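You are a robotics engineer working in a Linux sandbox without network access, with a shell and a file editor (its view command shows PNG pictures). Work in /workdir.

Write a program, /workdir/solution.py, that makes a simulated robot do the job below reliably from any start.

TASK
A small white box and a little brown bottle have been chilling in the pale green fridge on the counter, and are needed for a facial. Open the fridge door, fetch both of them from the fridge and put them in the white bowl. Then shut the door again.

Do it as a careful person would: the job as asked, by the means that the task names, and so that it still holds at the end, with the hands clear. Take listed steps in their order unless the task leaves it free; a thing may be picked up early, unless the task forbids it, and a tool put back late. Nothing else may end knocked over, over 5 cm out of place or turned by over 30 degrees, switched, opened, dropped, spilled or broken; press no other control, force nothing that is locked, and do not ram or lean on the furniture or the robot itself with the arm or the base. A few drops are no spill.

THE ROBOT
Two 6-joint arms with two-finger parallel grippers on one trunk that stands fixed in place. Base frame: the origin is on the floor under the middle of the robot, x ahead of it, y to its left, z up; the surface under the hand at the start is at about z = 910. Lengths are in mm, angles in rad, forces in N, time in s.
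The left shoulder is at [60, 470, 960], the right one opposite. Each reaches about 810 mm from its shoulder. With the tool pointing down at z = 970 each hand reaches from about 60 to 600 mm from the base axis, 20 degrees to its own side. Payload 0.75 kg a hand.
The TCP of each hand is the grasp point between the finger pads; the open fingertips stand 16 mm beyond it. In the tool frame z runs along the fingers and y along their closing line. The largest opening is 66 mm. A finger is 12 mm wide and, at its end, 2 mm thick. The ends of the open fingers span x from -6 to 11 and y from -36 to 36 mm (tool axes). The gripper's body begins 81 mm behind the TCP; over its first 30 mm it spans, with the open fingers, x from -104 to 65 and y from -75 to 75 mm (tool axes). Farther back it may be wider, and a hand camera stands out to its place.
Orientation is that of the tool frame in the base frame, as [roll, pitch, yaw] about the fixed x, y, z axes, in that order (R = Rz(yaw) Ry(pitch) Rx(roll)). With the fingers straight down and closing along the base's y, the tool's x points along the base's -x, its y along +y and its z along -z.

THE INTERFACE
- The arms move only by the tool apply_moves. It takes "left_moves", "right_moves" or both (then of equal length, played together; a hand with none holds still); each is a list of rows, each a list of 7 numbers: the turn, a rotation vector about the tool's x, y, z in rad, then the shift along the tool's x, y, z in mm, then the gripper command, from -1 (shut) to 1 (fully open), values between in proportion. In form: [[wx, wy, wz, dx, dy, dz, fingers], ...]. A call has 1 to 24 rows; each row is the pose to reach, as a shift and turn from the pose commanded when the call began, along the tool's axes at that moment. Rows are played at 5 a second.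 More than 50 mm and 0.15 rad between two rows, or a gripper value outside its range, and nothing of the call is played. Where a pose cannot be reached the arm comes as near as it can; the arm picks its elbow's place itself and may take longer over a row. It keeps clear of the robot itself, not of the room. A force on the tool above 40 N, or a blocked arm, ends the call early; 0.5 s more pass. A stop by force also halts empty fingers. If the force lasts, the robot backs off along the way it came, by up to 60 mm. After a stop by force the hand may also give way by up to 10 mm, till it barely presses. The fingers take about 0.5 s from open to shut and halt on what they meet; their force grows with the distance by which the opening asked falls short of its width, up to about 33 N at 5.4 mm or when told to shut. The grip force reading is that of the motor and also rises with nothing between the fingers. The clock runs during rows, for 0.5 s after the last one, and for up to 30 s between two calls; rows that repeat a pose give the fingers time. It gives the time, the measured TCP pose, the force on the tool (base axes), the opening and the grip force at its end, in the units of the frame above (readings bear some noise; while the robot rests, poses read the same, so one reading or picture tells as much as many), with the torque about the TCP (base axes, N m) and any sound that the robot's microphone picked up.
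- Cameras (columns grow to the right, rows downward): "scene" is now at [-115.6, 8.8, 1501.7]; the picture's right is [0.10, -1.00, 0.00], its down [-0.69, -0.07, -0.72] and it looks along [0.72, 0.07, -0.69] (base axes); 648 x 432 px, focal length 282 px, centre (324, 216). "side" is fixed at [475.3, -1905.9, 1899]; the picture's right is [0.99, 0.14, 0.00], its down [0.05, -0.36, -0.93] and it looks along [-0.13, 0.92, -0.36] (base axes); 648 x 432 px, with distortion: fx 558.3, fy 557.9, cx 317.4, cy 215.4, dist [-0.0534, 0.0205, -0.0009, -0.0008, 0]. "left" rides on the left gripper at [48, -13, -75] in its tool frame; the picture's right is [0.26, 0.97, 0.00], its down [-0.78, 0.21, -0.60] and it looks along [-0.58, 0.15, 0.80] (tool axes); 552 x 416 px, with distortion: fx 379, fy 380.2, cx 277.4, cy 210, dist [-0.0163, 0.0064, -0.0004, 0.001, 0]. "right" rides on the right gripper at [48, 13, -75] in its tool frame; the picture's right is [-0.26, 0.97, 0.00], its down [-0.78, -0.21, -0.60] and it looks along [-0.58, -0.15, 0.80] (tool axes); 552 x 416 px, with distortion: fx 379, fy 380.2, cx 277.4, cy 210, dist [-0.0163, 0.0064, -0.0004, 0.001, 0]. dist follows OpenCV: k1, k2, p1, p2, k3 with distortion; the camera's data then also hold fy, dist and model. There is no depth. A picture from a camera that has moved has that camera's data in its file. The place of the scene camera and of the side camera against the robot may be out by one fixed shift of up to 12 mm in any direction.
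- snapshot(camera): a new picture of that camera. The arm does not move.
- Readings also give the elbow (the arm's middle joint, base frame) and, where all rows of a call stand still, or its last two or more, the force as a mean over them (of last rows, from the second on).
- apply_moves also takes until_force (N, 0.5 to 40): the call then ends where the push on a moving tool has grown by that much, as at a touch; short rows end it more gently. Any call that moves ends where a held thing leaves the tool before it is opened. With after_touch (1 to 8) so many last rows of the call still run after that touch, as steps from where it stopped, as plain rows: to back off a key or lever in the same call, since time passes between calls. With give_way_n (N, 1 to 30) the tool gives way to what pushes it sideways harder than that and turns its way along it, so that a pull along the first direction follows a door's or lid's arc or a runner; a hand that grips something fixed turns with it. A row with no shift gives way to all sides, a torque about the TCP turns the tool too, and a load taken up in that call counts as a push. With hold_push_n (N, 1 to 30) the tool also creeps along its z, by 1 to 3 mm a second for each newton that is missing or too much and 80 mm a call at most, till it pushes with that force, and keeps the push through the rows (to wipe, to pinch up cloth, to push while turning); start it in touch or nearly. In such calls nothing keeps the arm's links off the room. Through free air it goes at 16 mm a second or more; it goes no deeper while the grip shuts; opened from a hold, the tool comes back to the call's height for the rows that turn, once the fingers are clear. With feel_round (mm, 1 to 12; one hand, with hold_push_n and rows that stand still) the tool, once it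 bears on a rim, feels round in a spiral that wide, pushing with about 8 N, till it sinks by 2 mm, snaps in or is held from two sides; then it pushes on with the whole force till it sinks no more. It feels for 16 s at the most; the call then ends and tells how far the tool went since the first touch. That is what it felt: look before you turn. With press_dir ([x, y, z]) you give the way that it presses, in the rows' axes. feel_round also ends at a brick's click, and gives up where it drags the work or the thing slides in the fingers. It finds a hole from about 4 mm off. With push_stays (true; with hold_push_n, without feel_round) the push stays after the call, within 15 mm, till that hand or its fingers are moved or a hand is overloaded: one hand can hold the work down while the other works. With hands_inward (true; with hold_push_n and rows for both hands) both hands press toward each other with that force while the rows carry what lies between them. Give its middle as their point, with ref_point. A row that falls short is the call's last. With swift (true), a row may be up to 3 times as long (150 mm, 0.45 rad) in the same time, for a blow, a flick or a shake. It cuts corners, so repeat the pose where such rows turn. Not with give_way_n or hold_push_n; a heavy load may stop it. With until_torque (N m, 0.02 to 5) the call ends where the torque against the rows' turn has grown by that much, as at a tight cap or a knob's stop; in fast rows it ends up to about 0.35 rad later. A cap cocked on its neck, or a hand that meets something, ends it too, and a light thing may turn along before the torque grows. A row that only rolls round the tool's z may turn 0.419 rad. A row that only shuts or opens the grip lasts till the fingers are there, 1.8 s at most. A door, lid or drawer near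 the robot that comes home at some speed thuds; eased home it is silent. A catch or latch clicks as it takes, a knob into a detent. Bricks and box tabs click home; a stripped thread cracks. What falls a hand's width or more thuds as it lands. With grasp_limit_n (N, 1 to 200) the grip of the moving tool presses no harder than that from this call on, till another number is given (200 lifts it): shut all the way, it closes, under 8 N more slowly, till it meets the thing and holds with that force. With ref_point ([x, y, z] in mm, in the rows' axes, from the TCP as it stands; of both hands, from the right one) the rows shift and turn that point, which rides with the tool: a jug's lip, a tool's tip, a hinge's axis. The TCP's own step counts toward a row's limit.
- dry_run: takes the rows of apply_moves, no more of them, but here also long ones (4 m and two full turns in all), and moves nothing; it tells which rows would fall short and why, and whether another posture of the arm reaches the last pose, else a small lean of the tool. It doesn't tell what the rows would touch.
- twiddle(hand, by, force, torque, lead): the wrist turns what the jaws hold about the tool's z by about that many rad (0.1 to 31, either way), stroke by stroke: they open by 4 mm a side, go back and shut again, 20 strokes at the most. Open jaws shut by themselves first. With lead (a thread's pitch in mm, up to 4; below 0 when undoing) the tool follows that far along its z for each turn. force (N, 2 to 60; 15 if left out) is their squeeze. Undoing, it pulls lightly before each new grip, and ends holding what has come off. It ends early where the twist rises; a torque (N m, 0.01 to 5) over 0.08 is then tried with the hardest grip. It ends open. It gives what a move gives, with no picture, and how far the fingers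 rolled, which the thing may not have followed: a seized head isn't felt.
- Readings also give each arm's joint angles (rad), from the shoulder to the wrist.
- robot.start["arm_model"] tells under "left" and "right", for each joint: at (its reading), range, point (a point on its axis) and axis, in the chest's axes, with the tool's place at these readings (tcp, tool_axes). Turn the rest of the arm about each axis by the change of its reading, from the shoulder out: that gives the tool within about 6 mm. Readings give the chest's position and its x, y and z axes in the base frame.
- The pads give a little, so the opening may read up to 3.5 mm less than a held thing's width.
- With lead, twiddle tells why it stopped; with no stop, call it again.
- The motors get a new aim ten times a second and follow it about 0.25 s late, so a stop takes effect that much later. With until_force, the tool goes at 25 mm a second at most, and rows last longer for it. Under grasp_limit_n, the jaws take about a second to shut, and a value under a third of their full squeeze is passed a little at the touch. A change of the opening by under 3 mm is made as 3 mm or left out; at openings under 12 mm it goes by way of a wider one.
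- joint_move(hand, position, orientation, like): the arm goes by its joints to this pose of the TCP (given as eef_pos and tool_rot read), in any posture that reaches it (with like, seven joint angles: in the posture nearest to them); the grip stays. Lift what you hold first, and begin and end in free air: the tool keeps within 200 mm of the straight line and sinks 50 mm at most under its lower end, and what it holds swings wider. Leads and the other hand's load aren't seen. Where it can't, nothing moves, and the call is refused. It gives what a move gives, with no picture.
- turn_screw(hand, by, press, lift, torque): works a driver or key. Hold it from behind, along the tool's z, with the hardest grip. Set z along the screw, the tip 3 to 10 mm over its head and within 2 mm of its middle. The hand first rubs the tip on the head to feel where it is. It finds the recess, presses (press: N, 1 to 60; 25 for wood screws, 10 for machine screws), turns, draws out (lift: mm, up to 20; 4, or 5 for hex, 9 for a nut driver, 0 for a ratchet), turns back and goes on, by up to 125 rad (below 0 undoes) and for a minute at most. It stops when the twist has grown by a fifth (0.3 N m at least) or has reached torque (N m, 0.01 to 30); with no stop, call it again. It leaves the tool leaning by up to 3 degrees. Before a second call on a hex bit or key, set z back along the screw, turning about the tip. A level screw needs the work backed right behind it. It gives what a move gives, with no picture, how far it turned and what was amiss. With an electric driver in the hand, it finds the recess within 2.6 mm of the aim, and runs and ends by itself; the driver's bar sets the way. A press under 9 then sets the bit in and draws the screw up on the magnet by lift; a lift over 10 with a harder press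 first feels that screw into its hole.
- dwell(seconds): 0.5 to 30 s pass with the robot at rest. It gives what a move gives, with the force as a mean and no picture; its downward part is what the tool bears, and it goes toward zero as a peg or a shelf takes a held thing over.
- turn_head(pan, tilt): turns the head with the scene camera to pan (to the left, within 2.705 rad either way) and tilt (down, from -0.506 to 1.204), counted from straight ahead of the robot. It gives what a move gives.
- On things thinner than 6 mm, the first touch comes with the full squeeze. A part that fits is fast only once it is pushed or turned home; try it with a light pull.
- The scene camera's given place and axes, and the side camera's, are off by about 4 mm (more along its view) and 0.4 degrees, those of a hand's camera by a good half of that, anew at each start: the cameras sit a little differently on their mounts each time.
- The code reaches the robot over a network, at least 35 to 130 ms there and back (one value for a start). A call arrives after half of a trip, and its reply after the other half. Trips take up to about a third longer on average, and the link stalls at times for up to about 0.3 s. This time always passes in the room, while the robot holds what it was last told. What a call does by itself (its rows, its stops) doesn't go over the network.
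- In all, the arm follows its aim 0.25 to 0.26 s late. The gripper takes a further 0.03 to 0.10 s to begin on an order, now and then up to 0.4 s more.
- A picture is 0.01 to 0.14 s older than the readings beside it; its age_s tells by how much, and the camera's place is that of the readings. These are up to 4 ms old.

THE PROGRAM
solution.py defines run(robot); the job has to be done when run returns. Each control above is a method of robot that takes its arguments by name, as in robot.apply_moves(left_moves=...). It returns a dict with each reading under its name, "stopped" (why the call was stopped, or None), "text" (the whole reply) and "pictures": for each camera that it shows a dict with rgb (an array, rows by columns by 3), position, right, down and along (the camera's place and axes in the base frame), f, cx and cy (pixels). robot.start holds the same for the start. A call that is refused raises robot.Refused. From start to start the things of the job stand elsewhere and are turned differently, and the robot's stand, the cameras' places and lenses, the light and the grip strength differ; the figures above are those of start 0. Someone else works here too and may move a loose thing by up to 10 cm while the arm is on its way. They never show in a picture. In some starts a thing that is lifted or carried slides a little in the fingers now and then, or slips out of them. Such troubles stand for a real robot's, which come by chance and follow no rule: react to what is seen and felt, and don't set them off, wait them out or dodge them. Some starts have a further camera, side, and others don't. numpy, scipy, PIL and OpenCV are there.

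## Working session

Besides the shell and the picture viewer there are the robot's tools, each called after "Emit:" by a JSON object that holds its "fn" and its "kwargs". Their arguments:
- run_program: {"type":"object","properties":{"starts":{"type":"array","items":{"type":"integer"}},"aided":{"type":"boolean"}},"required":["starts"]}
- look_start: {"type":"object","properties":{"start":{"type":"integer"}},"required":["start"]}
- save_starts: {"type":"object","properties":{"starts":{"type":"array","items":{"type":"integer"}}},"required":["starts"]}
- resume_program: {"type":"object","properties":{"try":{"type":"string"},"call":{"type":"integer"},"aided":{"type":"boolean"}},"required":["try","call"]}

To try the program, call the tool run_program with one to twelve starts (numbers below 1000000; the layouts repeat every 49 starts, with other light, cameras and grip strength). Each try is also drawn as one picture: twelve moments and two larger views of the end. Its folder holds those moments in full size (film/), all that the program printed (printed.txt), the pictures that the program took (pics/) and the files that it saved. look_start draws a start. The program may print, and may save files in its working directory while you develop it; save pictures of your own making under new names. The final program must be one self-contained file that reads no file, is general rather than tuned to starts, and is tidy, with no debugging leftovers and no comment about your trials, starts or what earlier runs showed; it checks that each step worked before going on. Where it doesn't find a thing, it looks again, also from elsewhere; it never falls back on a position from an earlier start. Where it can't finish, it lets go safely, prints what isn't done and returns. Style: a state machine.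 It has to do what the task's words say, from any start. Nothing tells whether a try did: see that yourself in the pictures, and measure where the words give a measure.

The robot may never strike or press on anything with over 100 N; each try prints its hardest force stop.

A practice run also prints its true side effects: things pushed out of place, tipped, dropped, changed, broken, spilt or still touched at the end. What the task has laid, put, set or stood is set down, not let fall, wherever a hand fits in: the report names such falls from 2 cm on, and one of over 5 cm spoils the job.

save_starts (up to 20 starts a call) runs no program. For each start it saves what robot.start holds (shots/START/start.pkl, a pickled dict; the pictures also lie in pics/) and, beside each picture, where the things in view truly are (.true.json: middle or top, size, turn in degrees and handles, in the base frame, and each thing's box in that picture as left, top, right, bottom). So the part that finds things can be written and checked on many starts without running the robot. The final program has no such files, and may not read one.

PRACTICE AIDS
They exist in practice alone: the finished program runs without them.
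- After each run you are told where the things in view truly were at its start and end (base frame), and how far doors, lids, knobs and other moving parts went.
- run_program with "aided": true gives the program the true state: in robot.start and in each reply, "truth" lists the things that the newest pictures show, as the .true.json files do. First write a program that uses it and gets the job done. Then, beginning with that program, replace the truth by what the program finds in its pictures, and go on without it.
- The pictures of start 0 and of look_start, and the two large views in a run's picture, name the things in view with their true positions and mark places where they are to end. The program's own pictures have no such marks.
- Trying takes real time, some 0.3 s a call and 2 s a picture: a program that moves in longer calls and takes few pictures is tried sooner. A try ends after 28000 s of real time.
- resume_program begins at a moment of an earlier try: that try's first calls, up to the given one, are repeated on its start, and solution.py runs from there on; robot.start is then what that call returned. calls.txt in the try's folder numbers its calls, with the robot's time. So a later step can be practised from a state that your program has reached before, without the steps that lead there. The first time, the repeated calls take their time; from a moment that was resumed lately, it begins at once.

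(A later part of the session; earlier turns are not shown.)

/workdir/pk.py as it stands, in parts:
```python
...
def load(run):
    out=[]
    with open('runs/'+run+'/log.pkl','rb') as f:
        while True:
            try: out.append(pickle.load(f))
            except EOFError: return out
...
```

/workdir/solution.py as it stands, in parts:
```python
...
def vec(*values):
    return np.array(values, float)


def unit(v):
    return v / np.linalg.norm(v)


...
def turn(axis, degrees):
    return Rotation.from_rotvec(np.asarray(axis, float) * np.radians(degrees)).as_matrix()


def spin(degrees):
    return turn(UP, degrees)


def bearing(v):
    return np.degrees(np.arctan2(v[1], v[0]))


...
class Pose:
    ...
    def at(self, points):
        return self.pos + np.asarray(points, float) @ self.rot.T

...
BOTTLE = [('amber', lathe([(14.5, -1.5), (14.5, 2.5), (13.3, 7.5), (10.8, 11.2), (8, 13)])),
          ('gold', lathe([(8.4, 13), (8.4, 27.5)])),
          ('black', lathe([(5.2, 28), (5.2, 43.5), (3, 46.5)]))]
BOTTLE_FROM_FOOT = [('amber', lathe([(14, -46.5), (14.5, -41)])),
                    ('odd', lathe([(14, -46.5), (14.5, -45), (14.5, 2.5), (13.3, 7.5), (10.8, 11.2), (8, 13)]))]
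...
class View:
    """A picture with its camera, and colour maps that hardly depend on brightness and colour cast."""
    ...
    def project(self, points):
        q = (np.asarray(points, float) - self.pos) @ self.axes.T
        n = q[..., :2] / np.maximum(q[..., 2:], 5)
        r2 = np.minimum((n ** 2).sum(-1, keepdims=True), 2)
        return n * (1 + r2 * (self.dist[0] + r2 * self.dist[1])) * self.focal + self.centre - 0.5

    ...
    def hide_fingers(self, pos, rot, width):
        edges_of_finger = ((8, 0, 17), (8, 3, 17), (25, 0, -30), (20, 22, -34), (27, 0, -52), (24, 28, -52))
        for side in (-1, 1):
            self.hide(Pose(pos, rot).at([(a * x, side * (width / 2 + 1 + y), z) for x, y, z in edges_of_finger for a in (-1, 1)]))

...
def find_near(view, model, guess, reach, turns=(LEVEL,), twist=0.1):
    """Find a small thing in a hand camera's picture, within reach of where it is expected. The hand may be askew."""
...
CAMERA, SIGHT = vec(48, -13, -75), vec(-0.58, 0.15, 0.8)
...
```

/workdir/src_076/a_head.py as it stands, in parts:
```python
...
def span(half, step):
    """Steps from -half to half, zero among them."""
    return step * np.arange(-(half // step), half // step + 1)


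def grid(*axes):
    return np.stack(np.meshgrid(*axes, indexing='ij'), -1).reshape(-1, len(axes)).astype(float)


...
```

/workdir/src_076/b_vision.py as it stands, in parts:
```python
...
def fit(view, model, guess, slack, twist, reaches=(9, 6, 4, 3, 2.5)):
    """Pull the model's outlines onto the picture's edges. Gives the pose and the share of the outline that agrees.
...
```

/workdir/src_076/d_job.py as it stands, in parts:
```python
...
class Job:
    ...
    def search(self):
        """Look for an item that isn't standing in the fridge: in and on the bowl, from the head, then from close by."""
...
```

```bash
cd /workdir && cat src/b_vision.py
```

```text
class Pose:
    def __init__(self, pos, rot=LEVEL):
        self.pos, self.rot = np.array(pos, float), rot

    def at(self, points):
        return self.pos + np.asarray(points, float) @ self.rot.T

    def local(self, points):
        return (np.asarray(points, float) - self.pos) @ self.rot

    def moved(self, by):
        return Pose(self.pos + by, self.rot)

    @property
    def yaw(self):
        return bearing(self.rot[:, 0])

    @property
    def lean(self):
        return np.degrees(np.arccos(np.clip(self.rot[2, 2], -1, 1)))


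# ---------------------------------------------------------------- what the things look like
# A model is a list of convex parts, each with the colour map in which it stands out. The fridge
# and the bowl have their origin at their foot, the door at its hinge, the rest in their middle.

HINGE = vec(-170, -132, 0)
BAR = vec(-28, 242, 155)
DOOR_SWEEP = 268.5
FRIDGE_FLOOR, COUNTER_EDGE = 48.0, -370.0
SHUT_FRIDGE = [('mint', rounded((-170, -135, 15), (140, 135, 310), 10))]
CABINET = [('mint', rounded((-144, -135, 15), (136, 135, 310), 10)),
           ('shade', cuboid((-143, -110, 62), (-142, 110, 294)))]
DOOR = [('enamel', rounded((0, -3, 15), (26, 267, 310), 10))]
HANDLE_BY_COLOUR = [('steel', lathe([(2, -55), (4, -53), (4.9, -50), (4.9, 50), (4, 53), (2, 55)], 16)),
                    ('mint', DOOR[0][1] - BAR)]
HANDLE_BY_CONTRAST = [('odd', tube([(0, 0, -47), (0, 0, 47)], 5.5)),
                      *(('odd', tube([(3.3, 0, 52.6 * end), (11, 0, 56 * end), (25, 0, 56 * end)], 5.5)) for end in (-1, 1))]

BOWL_RADIUS, BOWL_HEIGHT, BOWL_FLOOR = 70.0, 56.0, 7.0
BOWL = [('pale', lathe([(70, 56), (70, 54), (63, 30), (52, 12), (42, 1)], 36))]
RIM = [('pale', BOWL[0][1] - UP * BOWL_HEIGHT)]

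ARCH = [(-16, 12.5 * np.cos(a), 18 + 12.5 * np.sin(a)) for a in np.linspace(0, np.pi, 13)]
LABEL = np.array(ARCH + [(-16, -12.5, -16), (-16, 12.5, -16)])
CARTON = cuboid((-16, -17.5, -52.5), (16, 17.5, 52.5))
LID = cuboid((-16, -17.5, 52), (16, 17.5, 52.5))
FLASK = lathe([(14.5, -46.5), (14.5, 2.5), (8.4, 27.5), (4, 46.5)])
BOTTLE = [('amber', lathe([(14.5, -1.5), (14.5, 2.5), (13.3, 7.5), (10.8, 11.2), (8, 13)])),
          ('gold', lathe([(8.4, 13), (8.4, 27.5)])),
          ('black', lathe([(5.2, 28), (5.2, 43.5), (3, 46.5)]))]
BOTTLE_FROM_FOOT = [('amber', lathe([(14, -46.5), (14.5, -41)])),
                    ('odd', lathe([(14, -46.5), (14.5, -45), (14.5, 2.5), (13.3, 7.5), (10.8, 11.2), (8, 13)]))]


def door_pose(fridge, angle):
    return Pose(fridge.at(HINGE), fridge.rot @ spin(angle))


# ---------------------------------------------------------------- vision

class View:
    """A picture with its camera, and colour maps that hardly depend on brightness and colour cast."""

    def __init__(self, picture):
        self.pos = np.array(picture['position'], float)
        u, _, vt = np.linalg.svd(np.array([picture['right'], picture['down'], picture['along']], float))
        self.axes = u @ vt
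        self.focal = vec(picture['f'], picture.get('fy') or picture['f'])
        self.centre = vec(picture['cx'], picture['cy'])
        self.dist = np.zeros(5) if picture.get('dist') is None else np.array(picture['dist'], float)
        rgb = np.asarray(picture['rgb'], np.float32)
        self.hidden = np.zeros(rgb.shape[:2], np.uint8)
        self.colour = np.log(cv2.GaussianBlur(rgb, (0, 0), 0.6) + 12)
        r, g, b = np.moveaxis(self.colour, -1, 0)
        light = (r + g + b) / 3
        bright = light >= np.percentile(light, 60)
        light, cool, red = (m - np.median(m[bright]) for m in (light, b - r, r - g))
        green = -red - 0.25 * cool
        self.maps = {'mint': np.clip(green, -0.06, 0.1) * 10 + np.clip(cool, -0.3, 0.15) * 2,
                     'shade': np.clip(-light, -0.1, 0.8) * 2.5,
                     'steel': -np.clip(green, -0.1, 0.1) * 7 - np.clip(cool, -0.5, 0.15) * 1.5 + np.clip(-light - 0.15, 0, 0.6),
                     'pale': np.clip(cool, -0.4, 0.3) * 4,
                     'paper': np.clip(light, -1.5, 0.1) * 1.2 + np.clip(cool, -0.4, 0.3) * 3,
                     'blue': np.clip(cool, 0, 0.6) * 2.2,
                     'amber': np.clip(red, 0, 0.6) * 1.6 + np.clip(-light, 0, 1.2) * 0.4,
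                     'gold': np.clip(-cool - 1.6 * red, 0, 0.6) * 2,
                     'black': np.clip(-light - np.clip(-cool, 0, 2), 0, 1.6) * 1.2,
                     'white': light * 2.5 + np.clip(red, -0.1, 0.06) * 8,
                     'odd': self.oddness()}
        self.maps['enamel'] = self.maps['mint'] - self.maps['shade']

    def oddness(self):
        """How much each pixel differs from its wider surroundings. Where these are glaring white, a faint difference counts for more."""
        small = cv2.resize(self.colour, None, fx=0.25, fy=0.25, interpolation=cv2.INTER_AREA)
        usual = cv2.medianBlur(np.clip((small - 2.5) * 80, 0, 255).astype(np.uint8), 21).astype(np.float32) / 80 + 2.5
        usual = cv2.resize(usual, self.colour.shape[1::-1])
        change = self.colour - usual
        light = change.mean(2, keepdims=True)
        gain = np.interp(np.exp(usual.min(2)) - 12, (240, 251), (1, 5)).astype(np.float32)
        return np.clip(gain * (2 * np.abs(light[..., 0]) + 10 * np.linalg.norm(change - light, axis=2)), 0, 1)

    def project(self, points):
        q = (np.asarray(points, float) - self.pos) @ self.axes.T
        n = q[..., :2] / np.maximum(q[..., 2:], 5)
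        r2 = np.minimum((n ** 2).sum(-1, keepdims=True), 2)
        return n * (1 + r2 * (self.dist[0] + r2 * self.dist[1])) * self.focal + self.centre - 0.5

    def ray(self, pixel):
        n = (np.asarray(pixel, float) + 0.5 - self.centre) / self.focal
        n = n / (1 + (n @ n) * (self.dist[0] + (n @ n) * self.dist[1]))
        return unit(np.append(n, 1) @ self.axes)

    def silhouette(self, points, margin=0):
        mask = np.zeros_like(self.hidden)
        hull = cv2.convexHull(np.clip(self.project(points), -5000, 5000).astype(np.int32))
        cv2.fillConvexPoly(mask, hull, 1)
        return cv2.polylines(mask, [hull], True, 1, 2 * margin + 1)

    def hide(self, points, margin=3):
        self.hidden |= self.silhouette(points, margin)

    def hide_fingers(self, pos, rot, width):
        edges_of_finger = ((8, 0, 17), (8, 3, 17), (25, 0, -30), (20, 22, -34), (27, 0, -52), (24, 28, -52))
        for side in (-1, 1):
            self.hide(Pose(pos, rot).at([(a * x, side * (width / 2 + 1 + y), z) for x, y, z in edges_of_finger for a in (-1, 1)]))

    def hide_black(self, points):
        """Hide what is large and black within the outline of these points."""
        dark = (self.maps['black'] > 0.6) * self.silhouette(points)
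        self.hidden |= cv2.dilate(cv2.morphologyEx(dark, cv2.MORPH_OPEN, np.ones((5, 5), np.uint8)), np.ones((9, 9), np.uint8))

    def hide_unchanged(self, earlier):
        change = cv2.GaussianBlur(self.colour - earlier.colour, (0, 0), 1.0)
        change = np.abs(change - np.median(change, axis=(0, 1))).max(2) > 0.14
        self.hidden |= 1 - cv2.dilate(change.astype(np.uint8), np.ones((9, 9), np.uint8))

    def copy(self):
        twin = copy.copy(self)
        twin.hidden = self.hidden.copy()
        return twin

    def shows(self, points):
        columns, rows = np.rint(self.project(points)).astype(int).T
        height, width = self.hidden.shape
        return np.pad(self.hidden, 1, constant_values=1)[np.clip(rows, -1, height) + 1, np.clip(columns, -1, width) + 1] == 0


def sample(image, pixels, outside=0):
    uv = np.asarray(pixels, np.float32)
    return cv2.remap(image, uv[..., 0], uv[..., 1], cv2.INTER_LINEAR, borderMode=cv2.BORDER_CONSTANT, borderValue=outside)


def outline(view, part, pose, spacing=3.0):
    """Points of a convex part along its outline in the picture, with the outline's outward normals."""
    uv = view.project(pose.at(part)).astype(np.float32)
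    i = cv2.convexHull(uv, returnPoints=False)[:, 0]
    j = np.roll(i, -1)
    edge = uv[j] - uv[i]
    length = np.linalg.norm(edge, axis=1) + 1e-9
    ends = np.r_[0, np.cumsum(length)]
    n = int(np.clip(ends[-1] / spacing, 12, 1000 / spacing))
    along = (np.arange(n) + 0.5) * ends[-1] / n
    k = np.searchsorted(ends, along) - 1
    f = ((along - ends[k]) / length[k])[:, None]
    return part[i[k]] * (1 - f) + part[j[k]] * f, np.c_[edge[k, 1], -edge[k, 0]] / length[k, None]


def search(view, model, spots, turns=(LEVEL,), gap=2.5, spacing=8.0):
    """The pose among these whose outlines have the most contrast, and that contrast."""
    best, score = None, -np.inf
    maps = {name: np.where(view.hidden > 0, np.nan, cv2.GaussianBlur(view.maps[name], (0, 0), gap / 2)).astype(np.float32)
            for name, _ in model}
    tiles = (spots - spots.min(0)) // 130 @ (1, 100, 10000)
    for some in (spots[tiles == tile] for tile in np.unique(tiles)):
        for rot in turns:
            total = 0
            for name, part in model:
                points, normals = outline(view, part, Pose(some.mean(0), rot), spacing)
                uv = view.project(some[:, None] + points @ rot.T)
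                step = sample(maps[name], uv - gap * normals, np.nan) - sample(maps[name], uv + gap * normals, np.nan)
                seen = np.isfinite(step)
                total = total + np.where(seen, np.clip(step, -0.4, 0.7), 0).sum(1) / (0.6 * seen.sum(1) + 0.4 * len(points)) / len(model)
            if total.max() > score:
                best, score = Pose(some[total.argmax()], rot), total.max()
    return best, score


def edges(view, model, pose, reach):
    """For points on the model's outlines: normal, nearest edge in the picture, its strength, and whether it is in view."""
    found = []
    offsets = np.arange(-reach - 1.5, reach + 1.6, 0.5)
    for name, part in model:
        points, normals = outline(view, part, pose)
        uv = view.project(pose.at(points))
        lines = uv[:, None] + offsets[:, None] * normals[:, None]
        covered = sample(view.hidden, lines, 1)
        slope = -5 * gaussian_filter1d(sample(view.maps[name], lines), 1.6, axis=1, order=1, mode='nearest')
        slope[cv2.dilate(covered, np.ones((1, 7), np.uint8)) > 0] = 0
        k = np.clip((slope * np.exp(-0.5 * (offsets / reach) ** 2)).argmax(1), 1, len(offsets) - 2)
        a, b, c = (slope[np.arange(len(k)), k + d] for d in (-1, 0, 1))
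        peak = offsets[k] + 0.5 * np.clip(0.5 * (a - c) / np.minimum(a - 2 * b + c, -1e-6), -1, 1)
        seen = covered[:, len(offsets) // 2] == 0
        found.append((points, normals, uv + peak[:, None] * normals, np.clip(b / 0.35, 0, 1) * seen, seen))
    return [np.concatenate(column) for column in zip(*found)]


def fit(view, model, guess, slack, twist, reaches=(9, 6, 4, 3, 2.5)):
    """Pull the model's outlines onto the picture's edges. Gives the pose and the share of the outline that agrees.

    slack (mm) and twist (degrees) tell how far the pose may plausibly be from the guess, along and about x, y and z.
    """
    spread = np.r_[slack, np.radians(twist)]
    change = np.zeros(6)

    def changed(x):
        return Pose(guess.pos + x[:3], Rotation.from_rotvec(x[3:]).as_matrix() @ guess.rot)

    def misses(x):
        return ((view.project(changed(x).at(points)) - targets) * normals).sum(1)

    for reach in reaches:
        points, normals, targets, strength, seen = edges(view, model, changed(change), reach)
        for _ in range(3):
            miss = misses(change)
            slopes = np.stack([(misses(change + step) - miss) / step.sum() for step in np.diag([0.1] * 3 + [1e-3] * 3)], 1)
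            weight = strength / (1 + (miss / max(0.8, reach / 3)) ** 2) / max(1.5, reach / 3) ** 2
            change = change - np.linalg.solve(slopes.T @ (weight[:, None] * slopes) + np.diag(spread ** -2),
                                              slopes.T @ (weight * miss) + change / spread ** 2)
    agrees = (strength > 0.4) & (abs(misses(change)) < 1.5)
    return changed(change), agrees.sum() / max(seen.sum(), 0.5 * len(seen))


def find_on_counter(view, model, guess, reach, twist):
    """Find a large thing that stands on the counter, within reach and twist of where it is expected."""
    for step, turn_step in ((7, 5), (3, 2)):
        spots = guess.pos + grid(span(reach, step), span(reach, step), [0])
        guess, score = search(view, model, spots, [spin(a) @ guess.rot for a in span(twist, turn_step)], spacing=6)
        reach, twist = min(reach, 12), min(twist, 4)
    pose, share = fit(view, model, guess, (12, 12, 0.7), (0.2, 0.2, 3 if twist else 0.1), (5, 4, 3, 2.5))
    return Pose(flat(pose.pos) + UP * COUNTER, spin(pose.yaw)), share, score


def find_handle(view, guess, depth, reach, from_side):
    """The handle's pose, and how plainly it shows, where 1 is plain enough. From the front its colour tells best, except in glare."""
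    ahead = unit(flat(guess.pos - view.pos))
    spots = guess.pos + grid(span(depth, 8), span(reach, 2), span(36, 4)) @ np.array([ahead, np.cross(UP, ahead), UP])
    for model, enough in ((HANDLE_BY_COLOUR, 0.45), (HANDLE_BY_CONTRAST, 0.65))[from_side:]:
        rough, _ = search(view, model, spots, [turn(ahead, a) @ guess.rot for a in span(9, 3)], gap=4)
        pose, share = fit(view, model, rough, (10, 10, 10), (3, 3, 3))
        if share > enough:
            break
    return pose, share / enough


def best_fit(view, model, spots, turns, gap, slack, twist, doubt=lambda pose: 0):
    """Search and fit with each of the turns in order, till one agrees well. A pose's doubt counts against its share."""
    fits = []
    for rot in turns:
        rough, _ = search(view, model, spots, [rot], gap, 2 * gap)
        fits.append(fit(view, model, rough, (slack,) * 3, twist, (1.6 * gap, 1.2 * gap, gap, 4, 3, 2.5)))
        if fits[-1][1] > 0.85:
            break
    return max(fits, key=lambda found: found[1] - doubt(found[0]))


def find_near(view, model, guess, reach, turns=(LEVEL,), twist=0.1):
    """Find a small thing in a hand camera's picture, within reach of where it is expected. The hand may be askew."""
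    sight = guess.pos - view.pos
    ahead = unit(sight)
    step = np.linalg.norm(sight) / 75
    offsets = grid(span(reach * 2 / 3, 10), span(reach, step), span(reach, step))
    across = unit(np.cross(view.axes[1], ahead))
    spots = guess.pos + offsets @ np.array([ahead, across, np.cross(ahead, across)])
    tilts = [LEVEL] + [turn(spin(a)[:, 0], 7) for a in range(0, 360, 60)]
    return best_fit(view, model, spots, [tilt @ rot @ guess.rot for tilt in tilts for rot in turns], 5, 10, (5, 5, twist))
```

```bash
cd /workdir && cat t79.py; cat mk.sh; cat src/z_dev.py; tail -30 runs/069_start3222/solution.py; cat /tmp/h3239.py; cat /tmp/drop.py; cat /tmp/e.py | head -20; cat ed.py
```

```text
import numpy as np,json,cv2
import solution as S
from solution import *
np.set_printoptions(precision=2,suppress=True)
def pic(run,n):
    f='runs/%s/pics/%s'%(run,n); d=json.load(open(f+'.json')); d['rgb']=cv2.imread(f+'.png')[...,::-1]; return d
def hand(v):
    A=np.array([[0.26,0.97,0],[-0.78,0.21,-0.6],[-0.58,0.15,0.8]]); u,_,vt=np.linalg.svd(A); A=u@vt
    R=v.axes.T@A; return Pose(v.pos-R@CAMERA,R)
run='077_start3272'
j=S._Job.__new__(S._Job); j.item=Bottle()
ims=[]
for pair in (('112_left','117_left'),('196_left','200_left')):
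    g=Pose(vec(513,26,953),spin(-20)@turn((0,1,0),48))
    for n,reach in zip(pair,(45,15)):
        p=pic(run,n); v=View(p); h=hand(v); v.hide_fingers(h.pos,h.rot,66)
        print(n,'hand',h.pos,h.rot[:,2],'dot',unit(g.pos-v.pos)@g.rot[:,2])
        im=np.ascontiguousarray(p['rgb'][...,::-1])
        for name,m,c in (('B',BOTTLE,(0,255,0)),('F',BOTTLE_FROM_FOOT,(255,0,0))):
            s,q=find_near(v,m,g,reach,[spin(a) for a in (0,-12,12)],10)
            print('  ',name,s.pos,'lean %.0f head %.0f q%.2f'%(s.lean,bearing(s.rot[:,2]),q))
            for _,part in m: cv2.polylines(im,[cv2.convexHull(v.project(s.at(part)).astype(np.int32))],True,c,1)
        g,q=j.sight_item(v,g,False,reach)
        ims.append(im)
cv2.imwrite('m.png',np.vstack([np.hstack(ims[:2]),np.hstack(ims[2:])]))
cat src/a_head.py src/b_vision.py src/c_arm.py src/d_job.py src/z_dev.py > solution.py

# ---------------------------------------------------------------- DEV ONLY
import pickle, sys
np.set_printoptions(precision=1, suppress=True, linewidth=220)
TR = {}
NAMES = {'skincare fridge door': 'door', 'skincare fridge': 'fridge', 'eye gel box': 'box', 'lavender oil bottle': 'bottle', 'manicure soak bowl': 'bowl'}
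def log(*a):
    with open('log.txt', 'a') as f: print(*a, file=f)
def caller():
    f = sys._getframe(2); out = []
    while f is not None and f.f_code.co_name not in ('run', '_run'):
        if f.f_code.co_name not in ('follow', 'try_follow', 'move', 'call', '<lambda>', '<listcomp>', '<genexpr>'): out.append(f.f_code.co_name)
        f = f.f_back
    return '.'.join(out[::-1][-3:])
class Spy:
    def __init__(s, robot):
        s.robot = robot; s.start = robot.start; s.Refused = robot.Refused; s.n = 0; s.last = robot.start; s.job = None
    def __getattr__(s, name):
        def call(**k):
            r = getattr(s.robot, name)(**k); s.n += 1; tag = caller()
            for x in r.get('truth', []) or []:
                if x['name'] in NAMES: TR[NAMES[x['name']]] = x
            if name == 'snapshot':
                d = dict(r); d['arms'] = {h: (np.array(s.last[h + '_eef_pos']), Rotation.from_euler('xyz', s.last[h + '_tool_rot']).as_matrix(), s.last[h + '_grip_width'], s.last[h + '_joint angles']) for h in ('left', 'right')}
                d['TR'] = dict(TR); d['n'] = s.n
                with open('log.pkl', 'ab') as f: pickle.dump((tag, k['camera'], d), f)
                log(s.n, tag, 'SNAP', k['camera'], *['%s %s %s %s|' % (n, [int(c) for c in x['centre']], x.get('yaw', x.get('now')), x.get('tilt', '') or '') for n, x in TR.items()])
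            else:
                s.last = r
                hs = [k['hand']] if 'hand' in k else [h for h in ('left', 'right') if h + '_moves' in k]
                extra = [l[:160] for l in r['text'].split('\n') if not l.startswith((*[h + k for h in ('left', 'right') for k in ('_eef', '_tool', '_contact', '_moment', '_grip', '_finger', '_joint', '_elbow', ' joints allow', '_mean')], 'chest', 'head', 'time_s', 'truth', 'stops so', 'stopped in'))]
                for h in hs:
                    a = getattr(s.job, h); p = np.array(r[h + '_eef_pos'])
                    log(s.n, tag, h[0], 't%.0f' % r['time_s'], 'at', p, 'err', p - a.goal, 'lead', a.lead, 'F', np.array(r[h + '_contact_force']), 'w', r[h + '_grip_width'], 'gf', r[h + '_finger_force'], 'q', np.round(r[h + '_joint angles'], 2).tolist(), ('STOP ' + r['stopped'][:110]) if r['stopped'] else '', *extra)
            return r
        return call
_Job = Job
class Job(_Job):
    def __init__(s, robot):
        robot.job = s
        _Job.__init__(s, robot)
_run = run
def run(robot):
    _run(Spy(robot))
                hs = [k['hand']] if 'hand' in k else [h for h in ('left', 'right') if h + '_moves' in k]
                extra = [l[:160] for l in r['text'].split('\n') if not l.startswith((*[h + k for h in ('left', 'right') for k in ('_eef', '_tool', '_contact', '_moment', '_grip', '_finger', '_joint', '_elbow', ' joints allow', '_mean')], 'chest', 'head', 'time_s', 'truth', 'stops so', 'stopped in'))]
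                for h in hs:
                    a = getattr(s.job, h); p = np.array(r[h + '_eef_pos'])
                    log(s.n, tag, h[0], 't%.0f' % r['time_s'], 'at', p, 'err', p - a.goal, 'lead', a.lead, 'F', np.array(r[h + '_contact_force']), 'w', r[h + '_grip_width'], 'gf', r[h + '_finger_force'], 'q', np.round(r[h + '_joint angles'], 2).tolist(), ('STOP ' + r['stopped'][:110]) if r['stopped'] else '', *extra)
            return r
        return call
_Job = Job
class Job(_Job):
    def __init__(s, robot):
        robot.job = s
        _Job.__init__(s, robot)
_run = run
def run(robot):
    _run(Spy(robot))

_J2 = Job
class Job(_J2):
    def survey(self):
        with open('/workdir/runs/068_start3222/log.pkl','rb') as f:
            while True:
                t,c,x=pickle.load(f)
                if 'find_item' in t and c=='scene': break
        self.before=View(x['pictures']['scene'])
        self.fridge=Pose(vec(637.3,-45.6,910),spin(-0.2)); self.bowl=Pose(vec(366.4,265,910)); self.bowl_at_first=self.bowl.pos
        self.bowl_shift=self.left.shift=vec(-18.6,-15.3,9.4); self.item_shift=vec(-28.4,-14.5,12.7); self.angle=95; self.door_is_shut=False
        self.item=self.items[0]; self.item.way_out=[1]; self.tries['bottle']=1; self.tries['lift']=1
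        return 'find_item'
    def shut_door(self):
        return 'finish'

import json
_J2 = Job
class Job(_J2):
    def survey(self):
        f='/workdir/runs/071_start3239/pics/109_scene'
        d=json.load(open(f+'.json')); d['rgb']=cv2.imread(f+'.png')[...,::-1]
        self.before=View(d)
        self.fridge=Pose(vec(623,-54.9,910),spin(-0.4)); self.bowl=Pose(vec(419.4,178.8,910)); self.bowl_at_first=self.bowl.pos
        self.angle=95; self.door_is_shut=False
        self.left.grip(WIDE); self.withdraw(); self.sight_bowl()
        self.left.shift=self.item_shift=self.bowl_shift
        b=self.items[0]; b.in_bowl=True; b.inside=False; b.way_out=[1]; b.pose=Pose(self.bowl.pos+vec(24,-3,53))
        self.item=self.items[1]; self.item.way_out=[1]; self.tries['box']=1; self.tries['place']=1
        return 'find_item'
    def shut_door(self):
        return 'finish'

class Job(Job):
    def carry(self, poses, step):
        seed = int(abs(self.robot.start['left_eef_pos'][0] * 10 + self.robot.start['right_eef_pos'][1] * 10))
        name, (k, frac) = SCEN[seed % len(SCEN)]
        for pose in poses:
            self.cnt = getattr(self, 'cnt', Counter()); self.cnt[self.item.name] += 1
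            if self.item.name == name and self.cnt[name] == k:
                arm = self.left
                log('   INJECT drop', name, k, frac)
                mid = arm.goal + (pose[0] - arm.goal) * frac
                arm.try_follow([(mid, arm.goal_rot)], step=step)
                arm.try_follow([(mid + unit(pose[0] - mid + 1e-3) * 30, arm.goal_rot)], step=step, opening=arm.width + 8)
                arm.try_follow([(arm.goal + UP * 25 - flat(arm.goal_rot[:, 2]) * 25, arm.goal_rot)]); arm.grip(0)
            _Job.carry(self, [pose], step)
SCEN = [(n, w) for n in ('box', 'bottle') for w in ((2, 0.5), (2, 0.95), (3, 0.2), (3, 0.45))]
import sys
sys.path.insert(0,'/workdir')
from ed import *
sub(D,"""    def look_at(self, target, pitch, distance):
""","""    def spot_bowl_past_box(self, view):
        \"\"\"The box hides most of the rim. A steep hand sees enough of it to tell where it is, though not how it tilts.\"\"\"
        arm, rim = self.left, self.bowl.pos + UP * BOWL_HEIGHT + self.bowl_shift
        seen, share = best_fit(view, RIM, rim + grid(span(36, 3), span(36, 3), span(10, 10)), [self.askew], 5, 8, (1.5, 1.5, 0.1))
        log('   past box', flat(arm.pos + (seen.pos - arm.pos) @ seen.rot - rim), 'q%.2f' % share)
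        if share > 0.4:
            self.bowl_shift = self.bowl_shift + flat(arm.pos + (seen.pos - arm.pos) @ seen.rot - rim)

    def look_at(self, target, pitch, distance):
""")
sub(D,"""                self.spot_bowl(view)
            lean, pos""","""                self.spot_bowl(view)
            elif rot[2, 2] < -0.55:
                self.spot_bowl_past_box(view)
            lean, pos""")
sub(D,"""        \"\"\"Back the left hand out the way it came, and up.\"\"\"

def sub(path,a,b,cnt=1):
    s=open(path).read(); assert s.count(a)>=1,(path,a); assert cnt!=1 or s.count(a)==1,(path,a,s.count(a)); open(path,'w').write(s.replace(a,b))
def between(path,a,b,new):
    s=open(path).read(); i=s.index(a); j=s.index(b,i) if b else len(s); open(path,'w').write(s[:i]+new+s[j:])
A='src/a_head.py';B='src/b_vision.py';C='src/c_arm.py';D='src/d_job.py'
```

```bash
cd /workdir && grep -n "" runs/077_start3272/printed.txt | sed -n 1,140p | cut -c1-170
```

```text
1:lift: the bottle slipped out of the fingers
2:pick: the bottle isn't where it seemed to be
3:search: I can't find the bottle
4:pick: the bottle isn't where it seemed to be
5:pick: the bottle isn't where it seemed to be
6:pick: the hand has no room to take the bottle
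7:search: I can't find the bottle
8:Not done: the bottle is not in the bowl; the door may not be shut
```

```bash
cd /workdir && sh mk.sh && python3 t79.py && ls runs/077_start3272/pics | tr '\n' ' ' && cp final_077.py solution.py
```

```text
112_left hand [391.92  15.05 995.74] [ 0.76 -0.   -0.65] dot 0.4768414763201212
   B [551.41  -0.69 955.71] lean 34 head -58 q0.51
   F [509.25   2.39 959.45] lean 51 head -31 q0.53
117_left hand [490.15  34.09 971.75] [ 0.59 -0.44 -0.68] dot 0.30933938582945086
   B [521.31   0.51 955.18] lean 32 head -40 q0.40
   F [548.81  21.41 958.19] lean 32 head -41 q0.26
196_left hand [394.26  18.23 999.06] [ 0.76 -0.   -0.65] dot 0.46733688867908274
   B [540.32   4.54 956.9 ] lean 35 head -50 q0.50
   F [510.43   5.53 958.86] lean 50 head -25 q0.57
200_left hand [485.57  33.95 967.13] [ 0.66 -0.33 -0.68] dot 0.36316266565470046
   B [539.1   -6.32 956.55] lean 27 head -38 q0.33
   F [528.55   7.01 945.73] lean 40 head -28 q0.31
000_left.json 000_left.png 000_right.json 000_right.png 000_scene.json 000_scene.png 000_side.json 000_side.png 004_scene.json 004_scene.png 007_scene.json 007_scene.png 008_left.json 008_left.png 014_left.json 014_left.png 018_left.json 018_left.png 021_left.json 021_left.png 026_scene.json 026_scene.png 048_scene.json 048_scene.png 055_scene.json 055_scene.png 058_right.json 058_right.png 062_right.json 062_right.png 064_right.json 064_right.png 078_scene.json 078_scene.png 080_left.json 080_left.png 084_left.json 084_left.png 086_left.json 086_left.png 099_scene.json 099_scene.png 101_scene.json 101_scene.png 102_left.json 102_left.png 105_scene.json 105_scene.png 112_left.json 112_left.png 117_left.json 117_left.png 123_scene.json 123_scene.png 125_scene.json 125_scene.png 126_left.json 126_left.png 129_scene.json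 129_scene.png 131_left.json 131_left.png 133_left.json 133_left.png 135_left.json 135_left.png 138_left.json 138_left.png 142_scene.json 142_scene.png 146_left.json 146_left.png 148_left.json 148_left.png 152_left.json 152_left.png 161_scene.json 161_scene.png 162_left.json 162_left.png 164_scene.json 164_scene.png 165_left.json 165_left.png 174_scene.json 174_scene.png 175_left.json 175_left.png 179_scene.json 179_scene.png 181_scene.json 181_scene.png 182_left.json 182_left.png 185_scene.json 185_scene.png 187_left.json 187_left.png 196_left.json 196_left.png 200_left.json 200_left.png 206_scene.json 206_scene.png 208_scene.json 208_scene.png 209_left.json 209_left.png 212_scene.json 212_scene.png 215_left.json 215_left.png 220_scene.json 220_scene.png 222_scene.json 222_scene.png 223_left.json 223_left.png 226_scene.json 226_scene.png 228_left.json 228_left.png 230_left.json 230_left.png 236_scene.json 236_scene.png 238_scene.json 238_scene.png 239_left.json 239_left.png 242_scene.json 242_scene.png 244_left.json 244_left.png 246_left.json 246_left.png 248_left.json 248_left.png 250_left.json 250_left.png 254_scene.json 254_scene.png 
```

View /workdir/m.png

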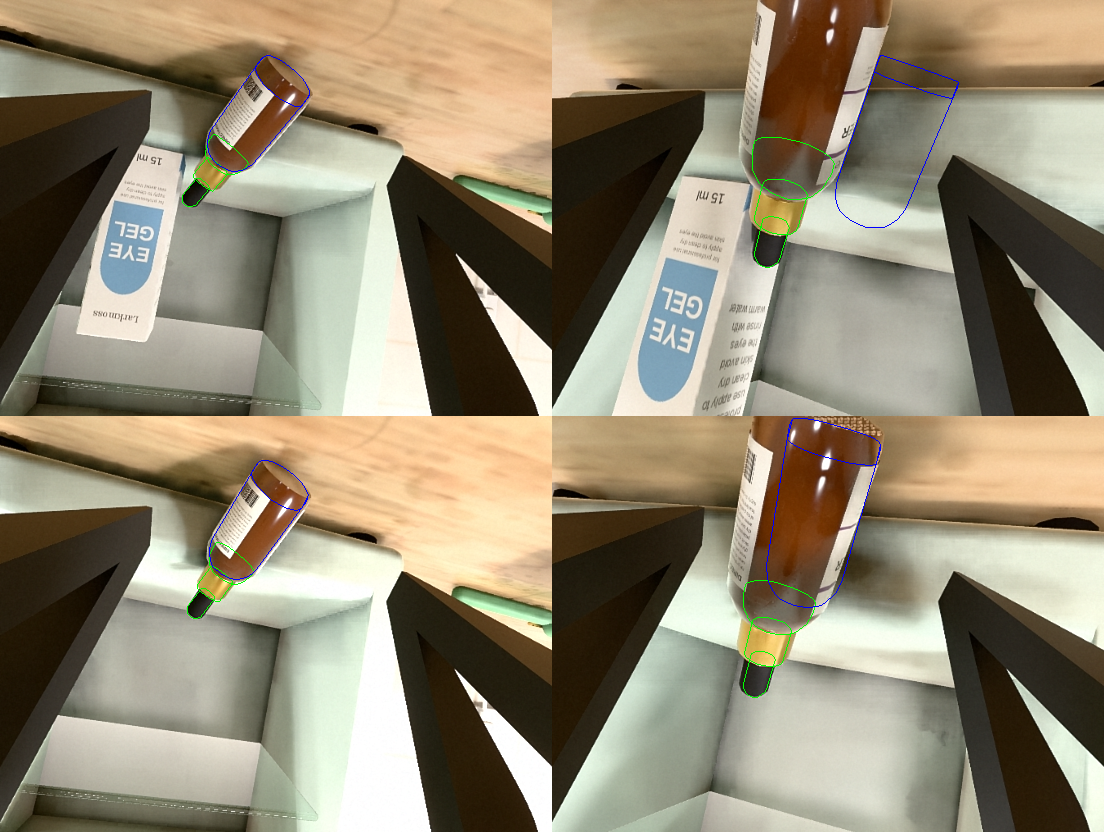

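```bash
cd /workdir && sh mk.sh && cp solution.py dev.py && cp final_077.py solution.py && cat t80.py && cat > t81.py <<'E'
import numpy as np,json,cv2
import dev as S
from dev import *
np.set_printoptions(precision=2,suppress=True)
def pic(run,n):
    f='runs/%s/pics/%s'%(run,n); d=json.load(open(f+'.json')); d['rgb']=cv2.imread(f+'.png')[...,::-1]; return d
def hand(v):
    A=np.array([[0.26,0.97,0],[-0.78,0.21,-0.6],[-0.58,0.15,0.8]]); u,_,vt=np.linalg.svd(A); A=u@vt
    R=v.axes.T@A; return Pose(v.pos-R@CAMERA,R)
run='077_start3272'
W=BOTTLE_FROM_FOOT+BOTTLE[1:]
W2=[BOTTLE_FROM_FOOT[1]]+BOTTLE[1:]
ims=[]
for pair in (('112_left','117_left'),('196_left','200_left')):
    g=Pose(vec(513,26,953),spin(-20)@turn((0,1,0),48))
    for n,reach in zip(pair,(45,15)):
        p=pic(run,n); v=View(p); h=hand(v); v.hide_fingers(h.pos,h.rot,66)
        print(n,'hand',h.pos,h.rot[:,2],'dot',unit(g.pos-v.pos)@g.rot[:,2])
        im=np.ascontiguousarray(p['rgb'][...,::-1])
        for name,m,c in (('W2',W2,(0,255,0)),('W',W,(255,0,0))):
            s,q=find_near(v,m,g,reach,[spin(a) for a in (0,-12,12)],10)
            print('  ',name,s.pos,'lean %.0f head %.0f q%.2f'%(s.lean,bearing(s.rot[:,2]),q))
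            for _,part in m: cv2.polylines(im,[cv2.convexHull(v.project(s.at(part)).astype(np.int32))],True,c,1)
        g=s
        ims.append(im)
cv2.imwrite('m.png',np.vstack([np.hstack(ims[:2]),np.hstack(ims[2:])]))
E
python3 t81.py
```

```text
# collect close views of fallen bottles with truth
import glob,re,pickle,numpy as np
def arrs(l): return [np.array([float(x) for x in a.split()]) for a in re.findall(r'\[([^\]]*)\]',l)]
out=[]
for f in sorted(glob.glob('runs/0[3-7]*_start*/log.txt')):
    want={};it=None;k=0;shift=None
    L=open(f).read().split('\n')
    for i,l in enumerate(L):
        if l.startswith('   plan '): it=l.split()[1];k=0;pl=l
        if l.startswith('   spot_bowl'): shift=arrs(l)[0]
        if 'pick.look SNAP left' in l and it=='bottle':
            m=re.search(r'bottle \[[^\]]*\] \S+ (\d+)\|',l)
            k+=1
            if m and int(m.group(1))>25: want[int(l.split()[0])]=(k,pl,L[i+1],shift)
    if not want: continue
    fp=open(f[:-3]+'pkl','rb')
    while True:
        try: tag,cam,d=pickle.load(fp)
        except Exception: break
        if d['n'] in want:
            out.append((f[5:-8],d['n'],*want[d['n']],d['pictures']['left'],d['arms']['left'],d['TR']['bottle']))
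pickle.dump(out,open('fallen.pkl','wb'))
for o in out: print(o[0],o[1],o[2],o[3][15:42],o[4][:75],o[8]['centre'],o[8].get('tilt'))
112_left hand [391.92  15.05 995.74] [ 0.76 -0.   -0.65] dot 0.4768414763201212
   W2 [523.05  -2.72 966.01] lean 53 head -30 q0.41
   W [517.93   1.02 960.42] lean 43 head -40 q0.49
117_left hand [490.15  34.09 971.75] [ 0.59 -0.44 -0.68] dot 0.5179752462235476
   W2 [527.75  -4.21 966.76] lean 53 head -39 q0.32
   W [521.24  -4.57 962.47] lean 34 head -31 q0.25
196_left hand [394.26  18.23 999.06] [ 0.76 -0.   -0.65] dot 0.46733688867908274
   W2 [524.66   0.76 965.7 ] lean 52 head -25 q0.41
   W [518.93   3.85 960.13] lean 41 head -35 q0.49
200_left hand [485.57  33.95 967.13] [ 0.66 -0.33 -0.68] dot 0.5188760964954993
   W2 [506.22   7.32 957.73] lean 37 head -29 q0.38
   W [507.16   6.82 957.66] lean 36 head -29 q0.37
```

View /workdir/m.png

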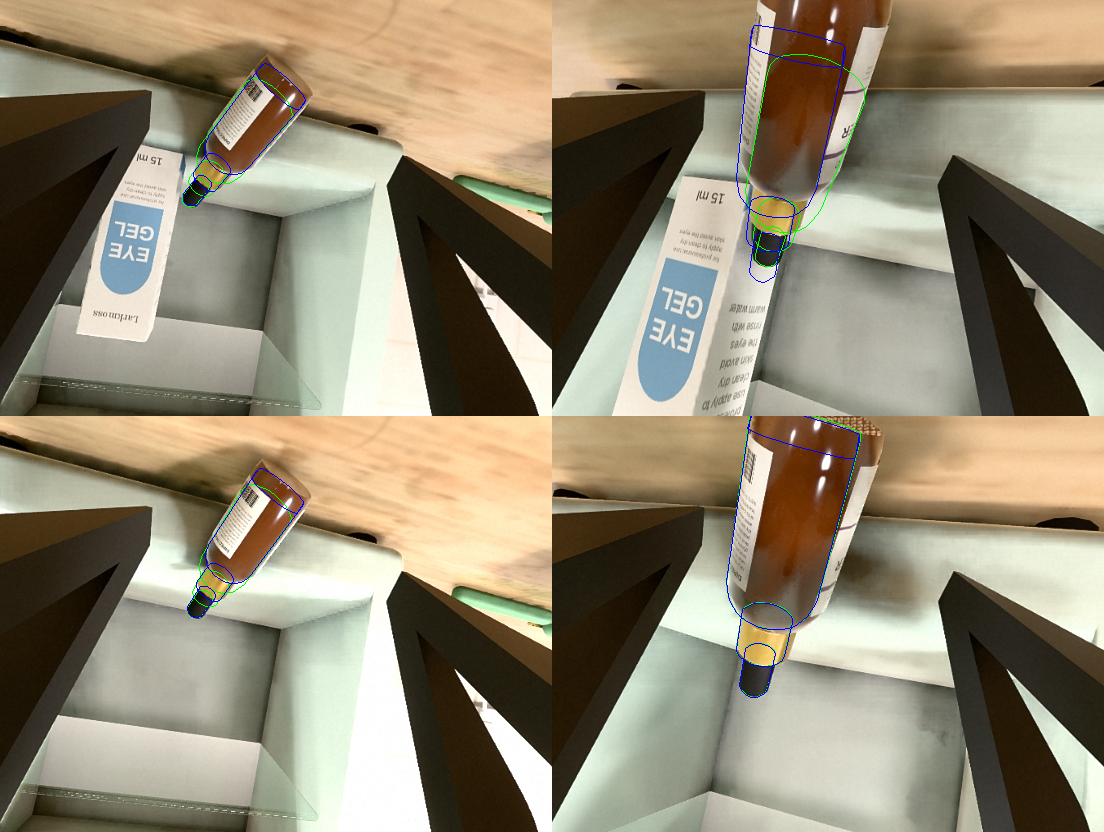

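```bash
cd /workdir && cat > t82.py <<'E'
import numpy as np,json,cv2
import dev as S
from dev import *
np.set_printoptions(precision=2,suppress=True)
def pic(run,n):
    f='runs/%s/pics/%s'%(run,n); d=json.load(open(f+'.json')); d['rgb']=cv2.imread(f+'.png')[...,::-1]; return d
def hand(v):
    A=np.array([[0.26,0.97,0],[-0.78,0.21,-0.6],[-0.58,0.15,0.8]]); u,_,vt=np.linalg.svd(A); A=u@vt
    R=v.axes.T@A; return Pose(v.pos-R@CAMERA,R)
run='077_start3272'
W=BOTTLE_FROM_FOOT+BOTTLE[1:]
ims=[]
for n in ('112_left','117_left','196_left','200_left'):
    p=pic(run,n); v=View(p); h=hand(v); v.hide_fingers(h.pos,h.rot,66)
    im=np.ascontiguousarray(p['rgb'][...,::-1]); res=[]
    for lean in (35,45,55,65,75):
      for hd in (-50,-35,-20,-5):
        rot=spin(hd)@turn((0,1,0),lean)
        r,sc=search(v,W,vec(505,8,957)+grid(span(30,5),span(20,3),span(20,4)),[rot],5,10)
        s,q=fit(v,W,r,(10,10,10),(5,5,5),(8,6,5,4,3,2.5))
        res.append((q,sc,s,lean,hd))
    res.sort(key=lambda r:-r[0])
    print(n)
    for q,sc,s,l,hd in res[:4]: print('  ',l,hd,s.pos,'lean %.0f head %.0f q%.2f s%.2f'%(s.lean,bearing(s.rot[:,2]),q,sc))
    s=res[0][2]
    for _,part in W: cv2.polylines(im,[cv2.convexHull(v.project(s.at(part)).astype(np.int32))],True,(255,0,0),1)
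    ims.append(im)
cv2.imwrite('m.png',np.vstack([np.hstack(ims[:2]),np.hstack(ims[2:])]))
E
python3 t82.py
```

```text
112_left
   45 -50 [518.36   1.07 960.36] lean 43 head -41 q0.49 s0.36
   45 -35 [507.86  -0.28 964.58] lean 42 head -41 q0.49 s0.37
   35 -50 [518.77   2.19 958.45] lean 37 head -52 q0.48 s0.39
   55 -35 [518.37   1.12 960.41] lean 44 head -41 q0.48 s0.34
117_left
   35 -50 [507.64  11.56 956.94] lean 40 head -46 q0.26 s0.23
   55 -35 [512.21   4.51 969.16] lean 59 head -36 q0.23 s0.29
   35 -20 [528.77 -11.47 960.14] lean 29 head -17 q0.19 s0.20
   45 -35 [524.78  -2.54 964.33] lean 43 head -38 q0.18 s0.26
196_left
   35 -50 [521.39   4.31 959.78] lean 27 head -66 q0.49 s0.39
   35 -35 [518.89   3.91 960.2 ] lean 41 head -35 q0.49 s0.41
   45 -35 [518.33   3.88 960.33] lean 42 head -35 q0.49 s0.37
   55 -20 [488.12   2.19 968.54] lean 54 head -21 q0.37 s0.34
200_left
   35 -20 [543.82 -17.18 956.72] lean 26 head -19 q0.24 s0.20
   35 -35 [534.28  -5.94 957.74] lean 33 head -37 q0.22 s0.23
   45 -35 [538.23  -8.92 962.73] lean 41 head -35 q0.20 s0.25
   65 -20 [509.05  -0.11 975.7 ] lean 66 head -21 q0.20 s0.23
```

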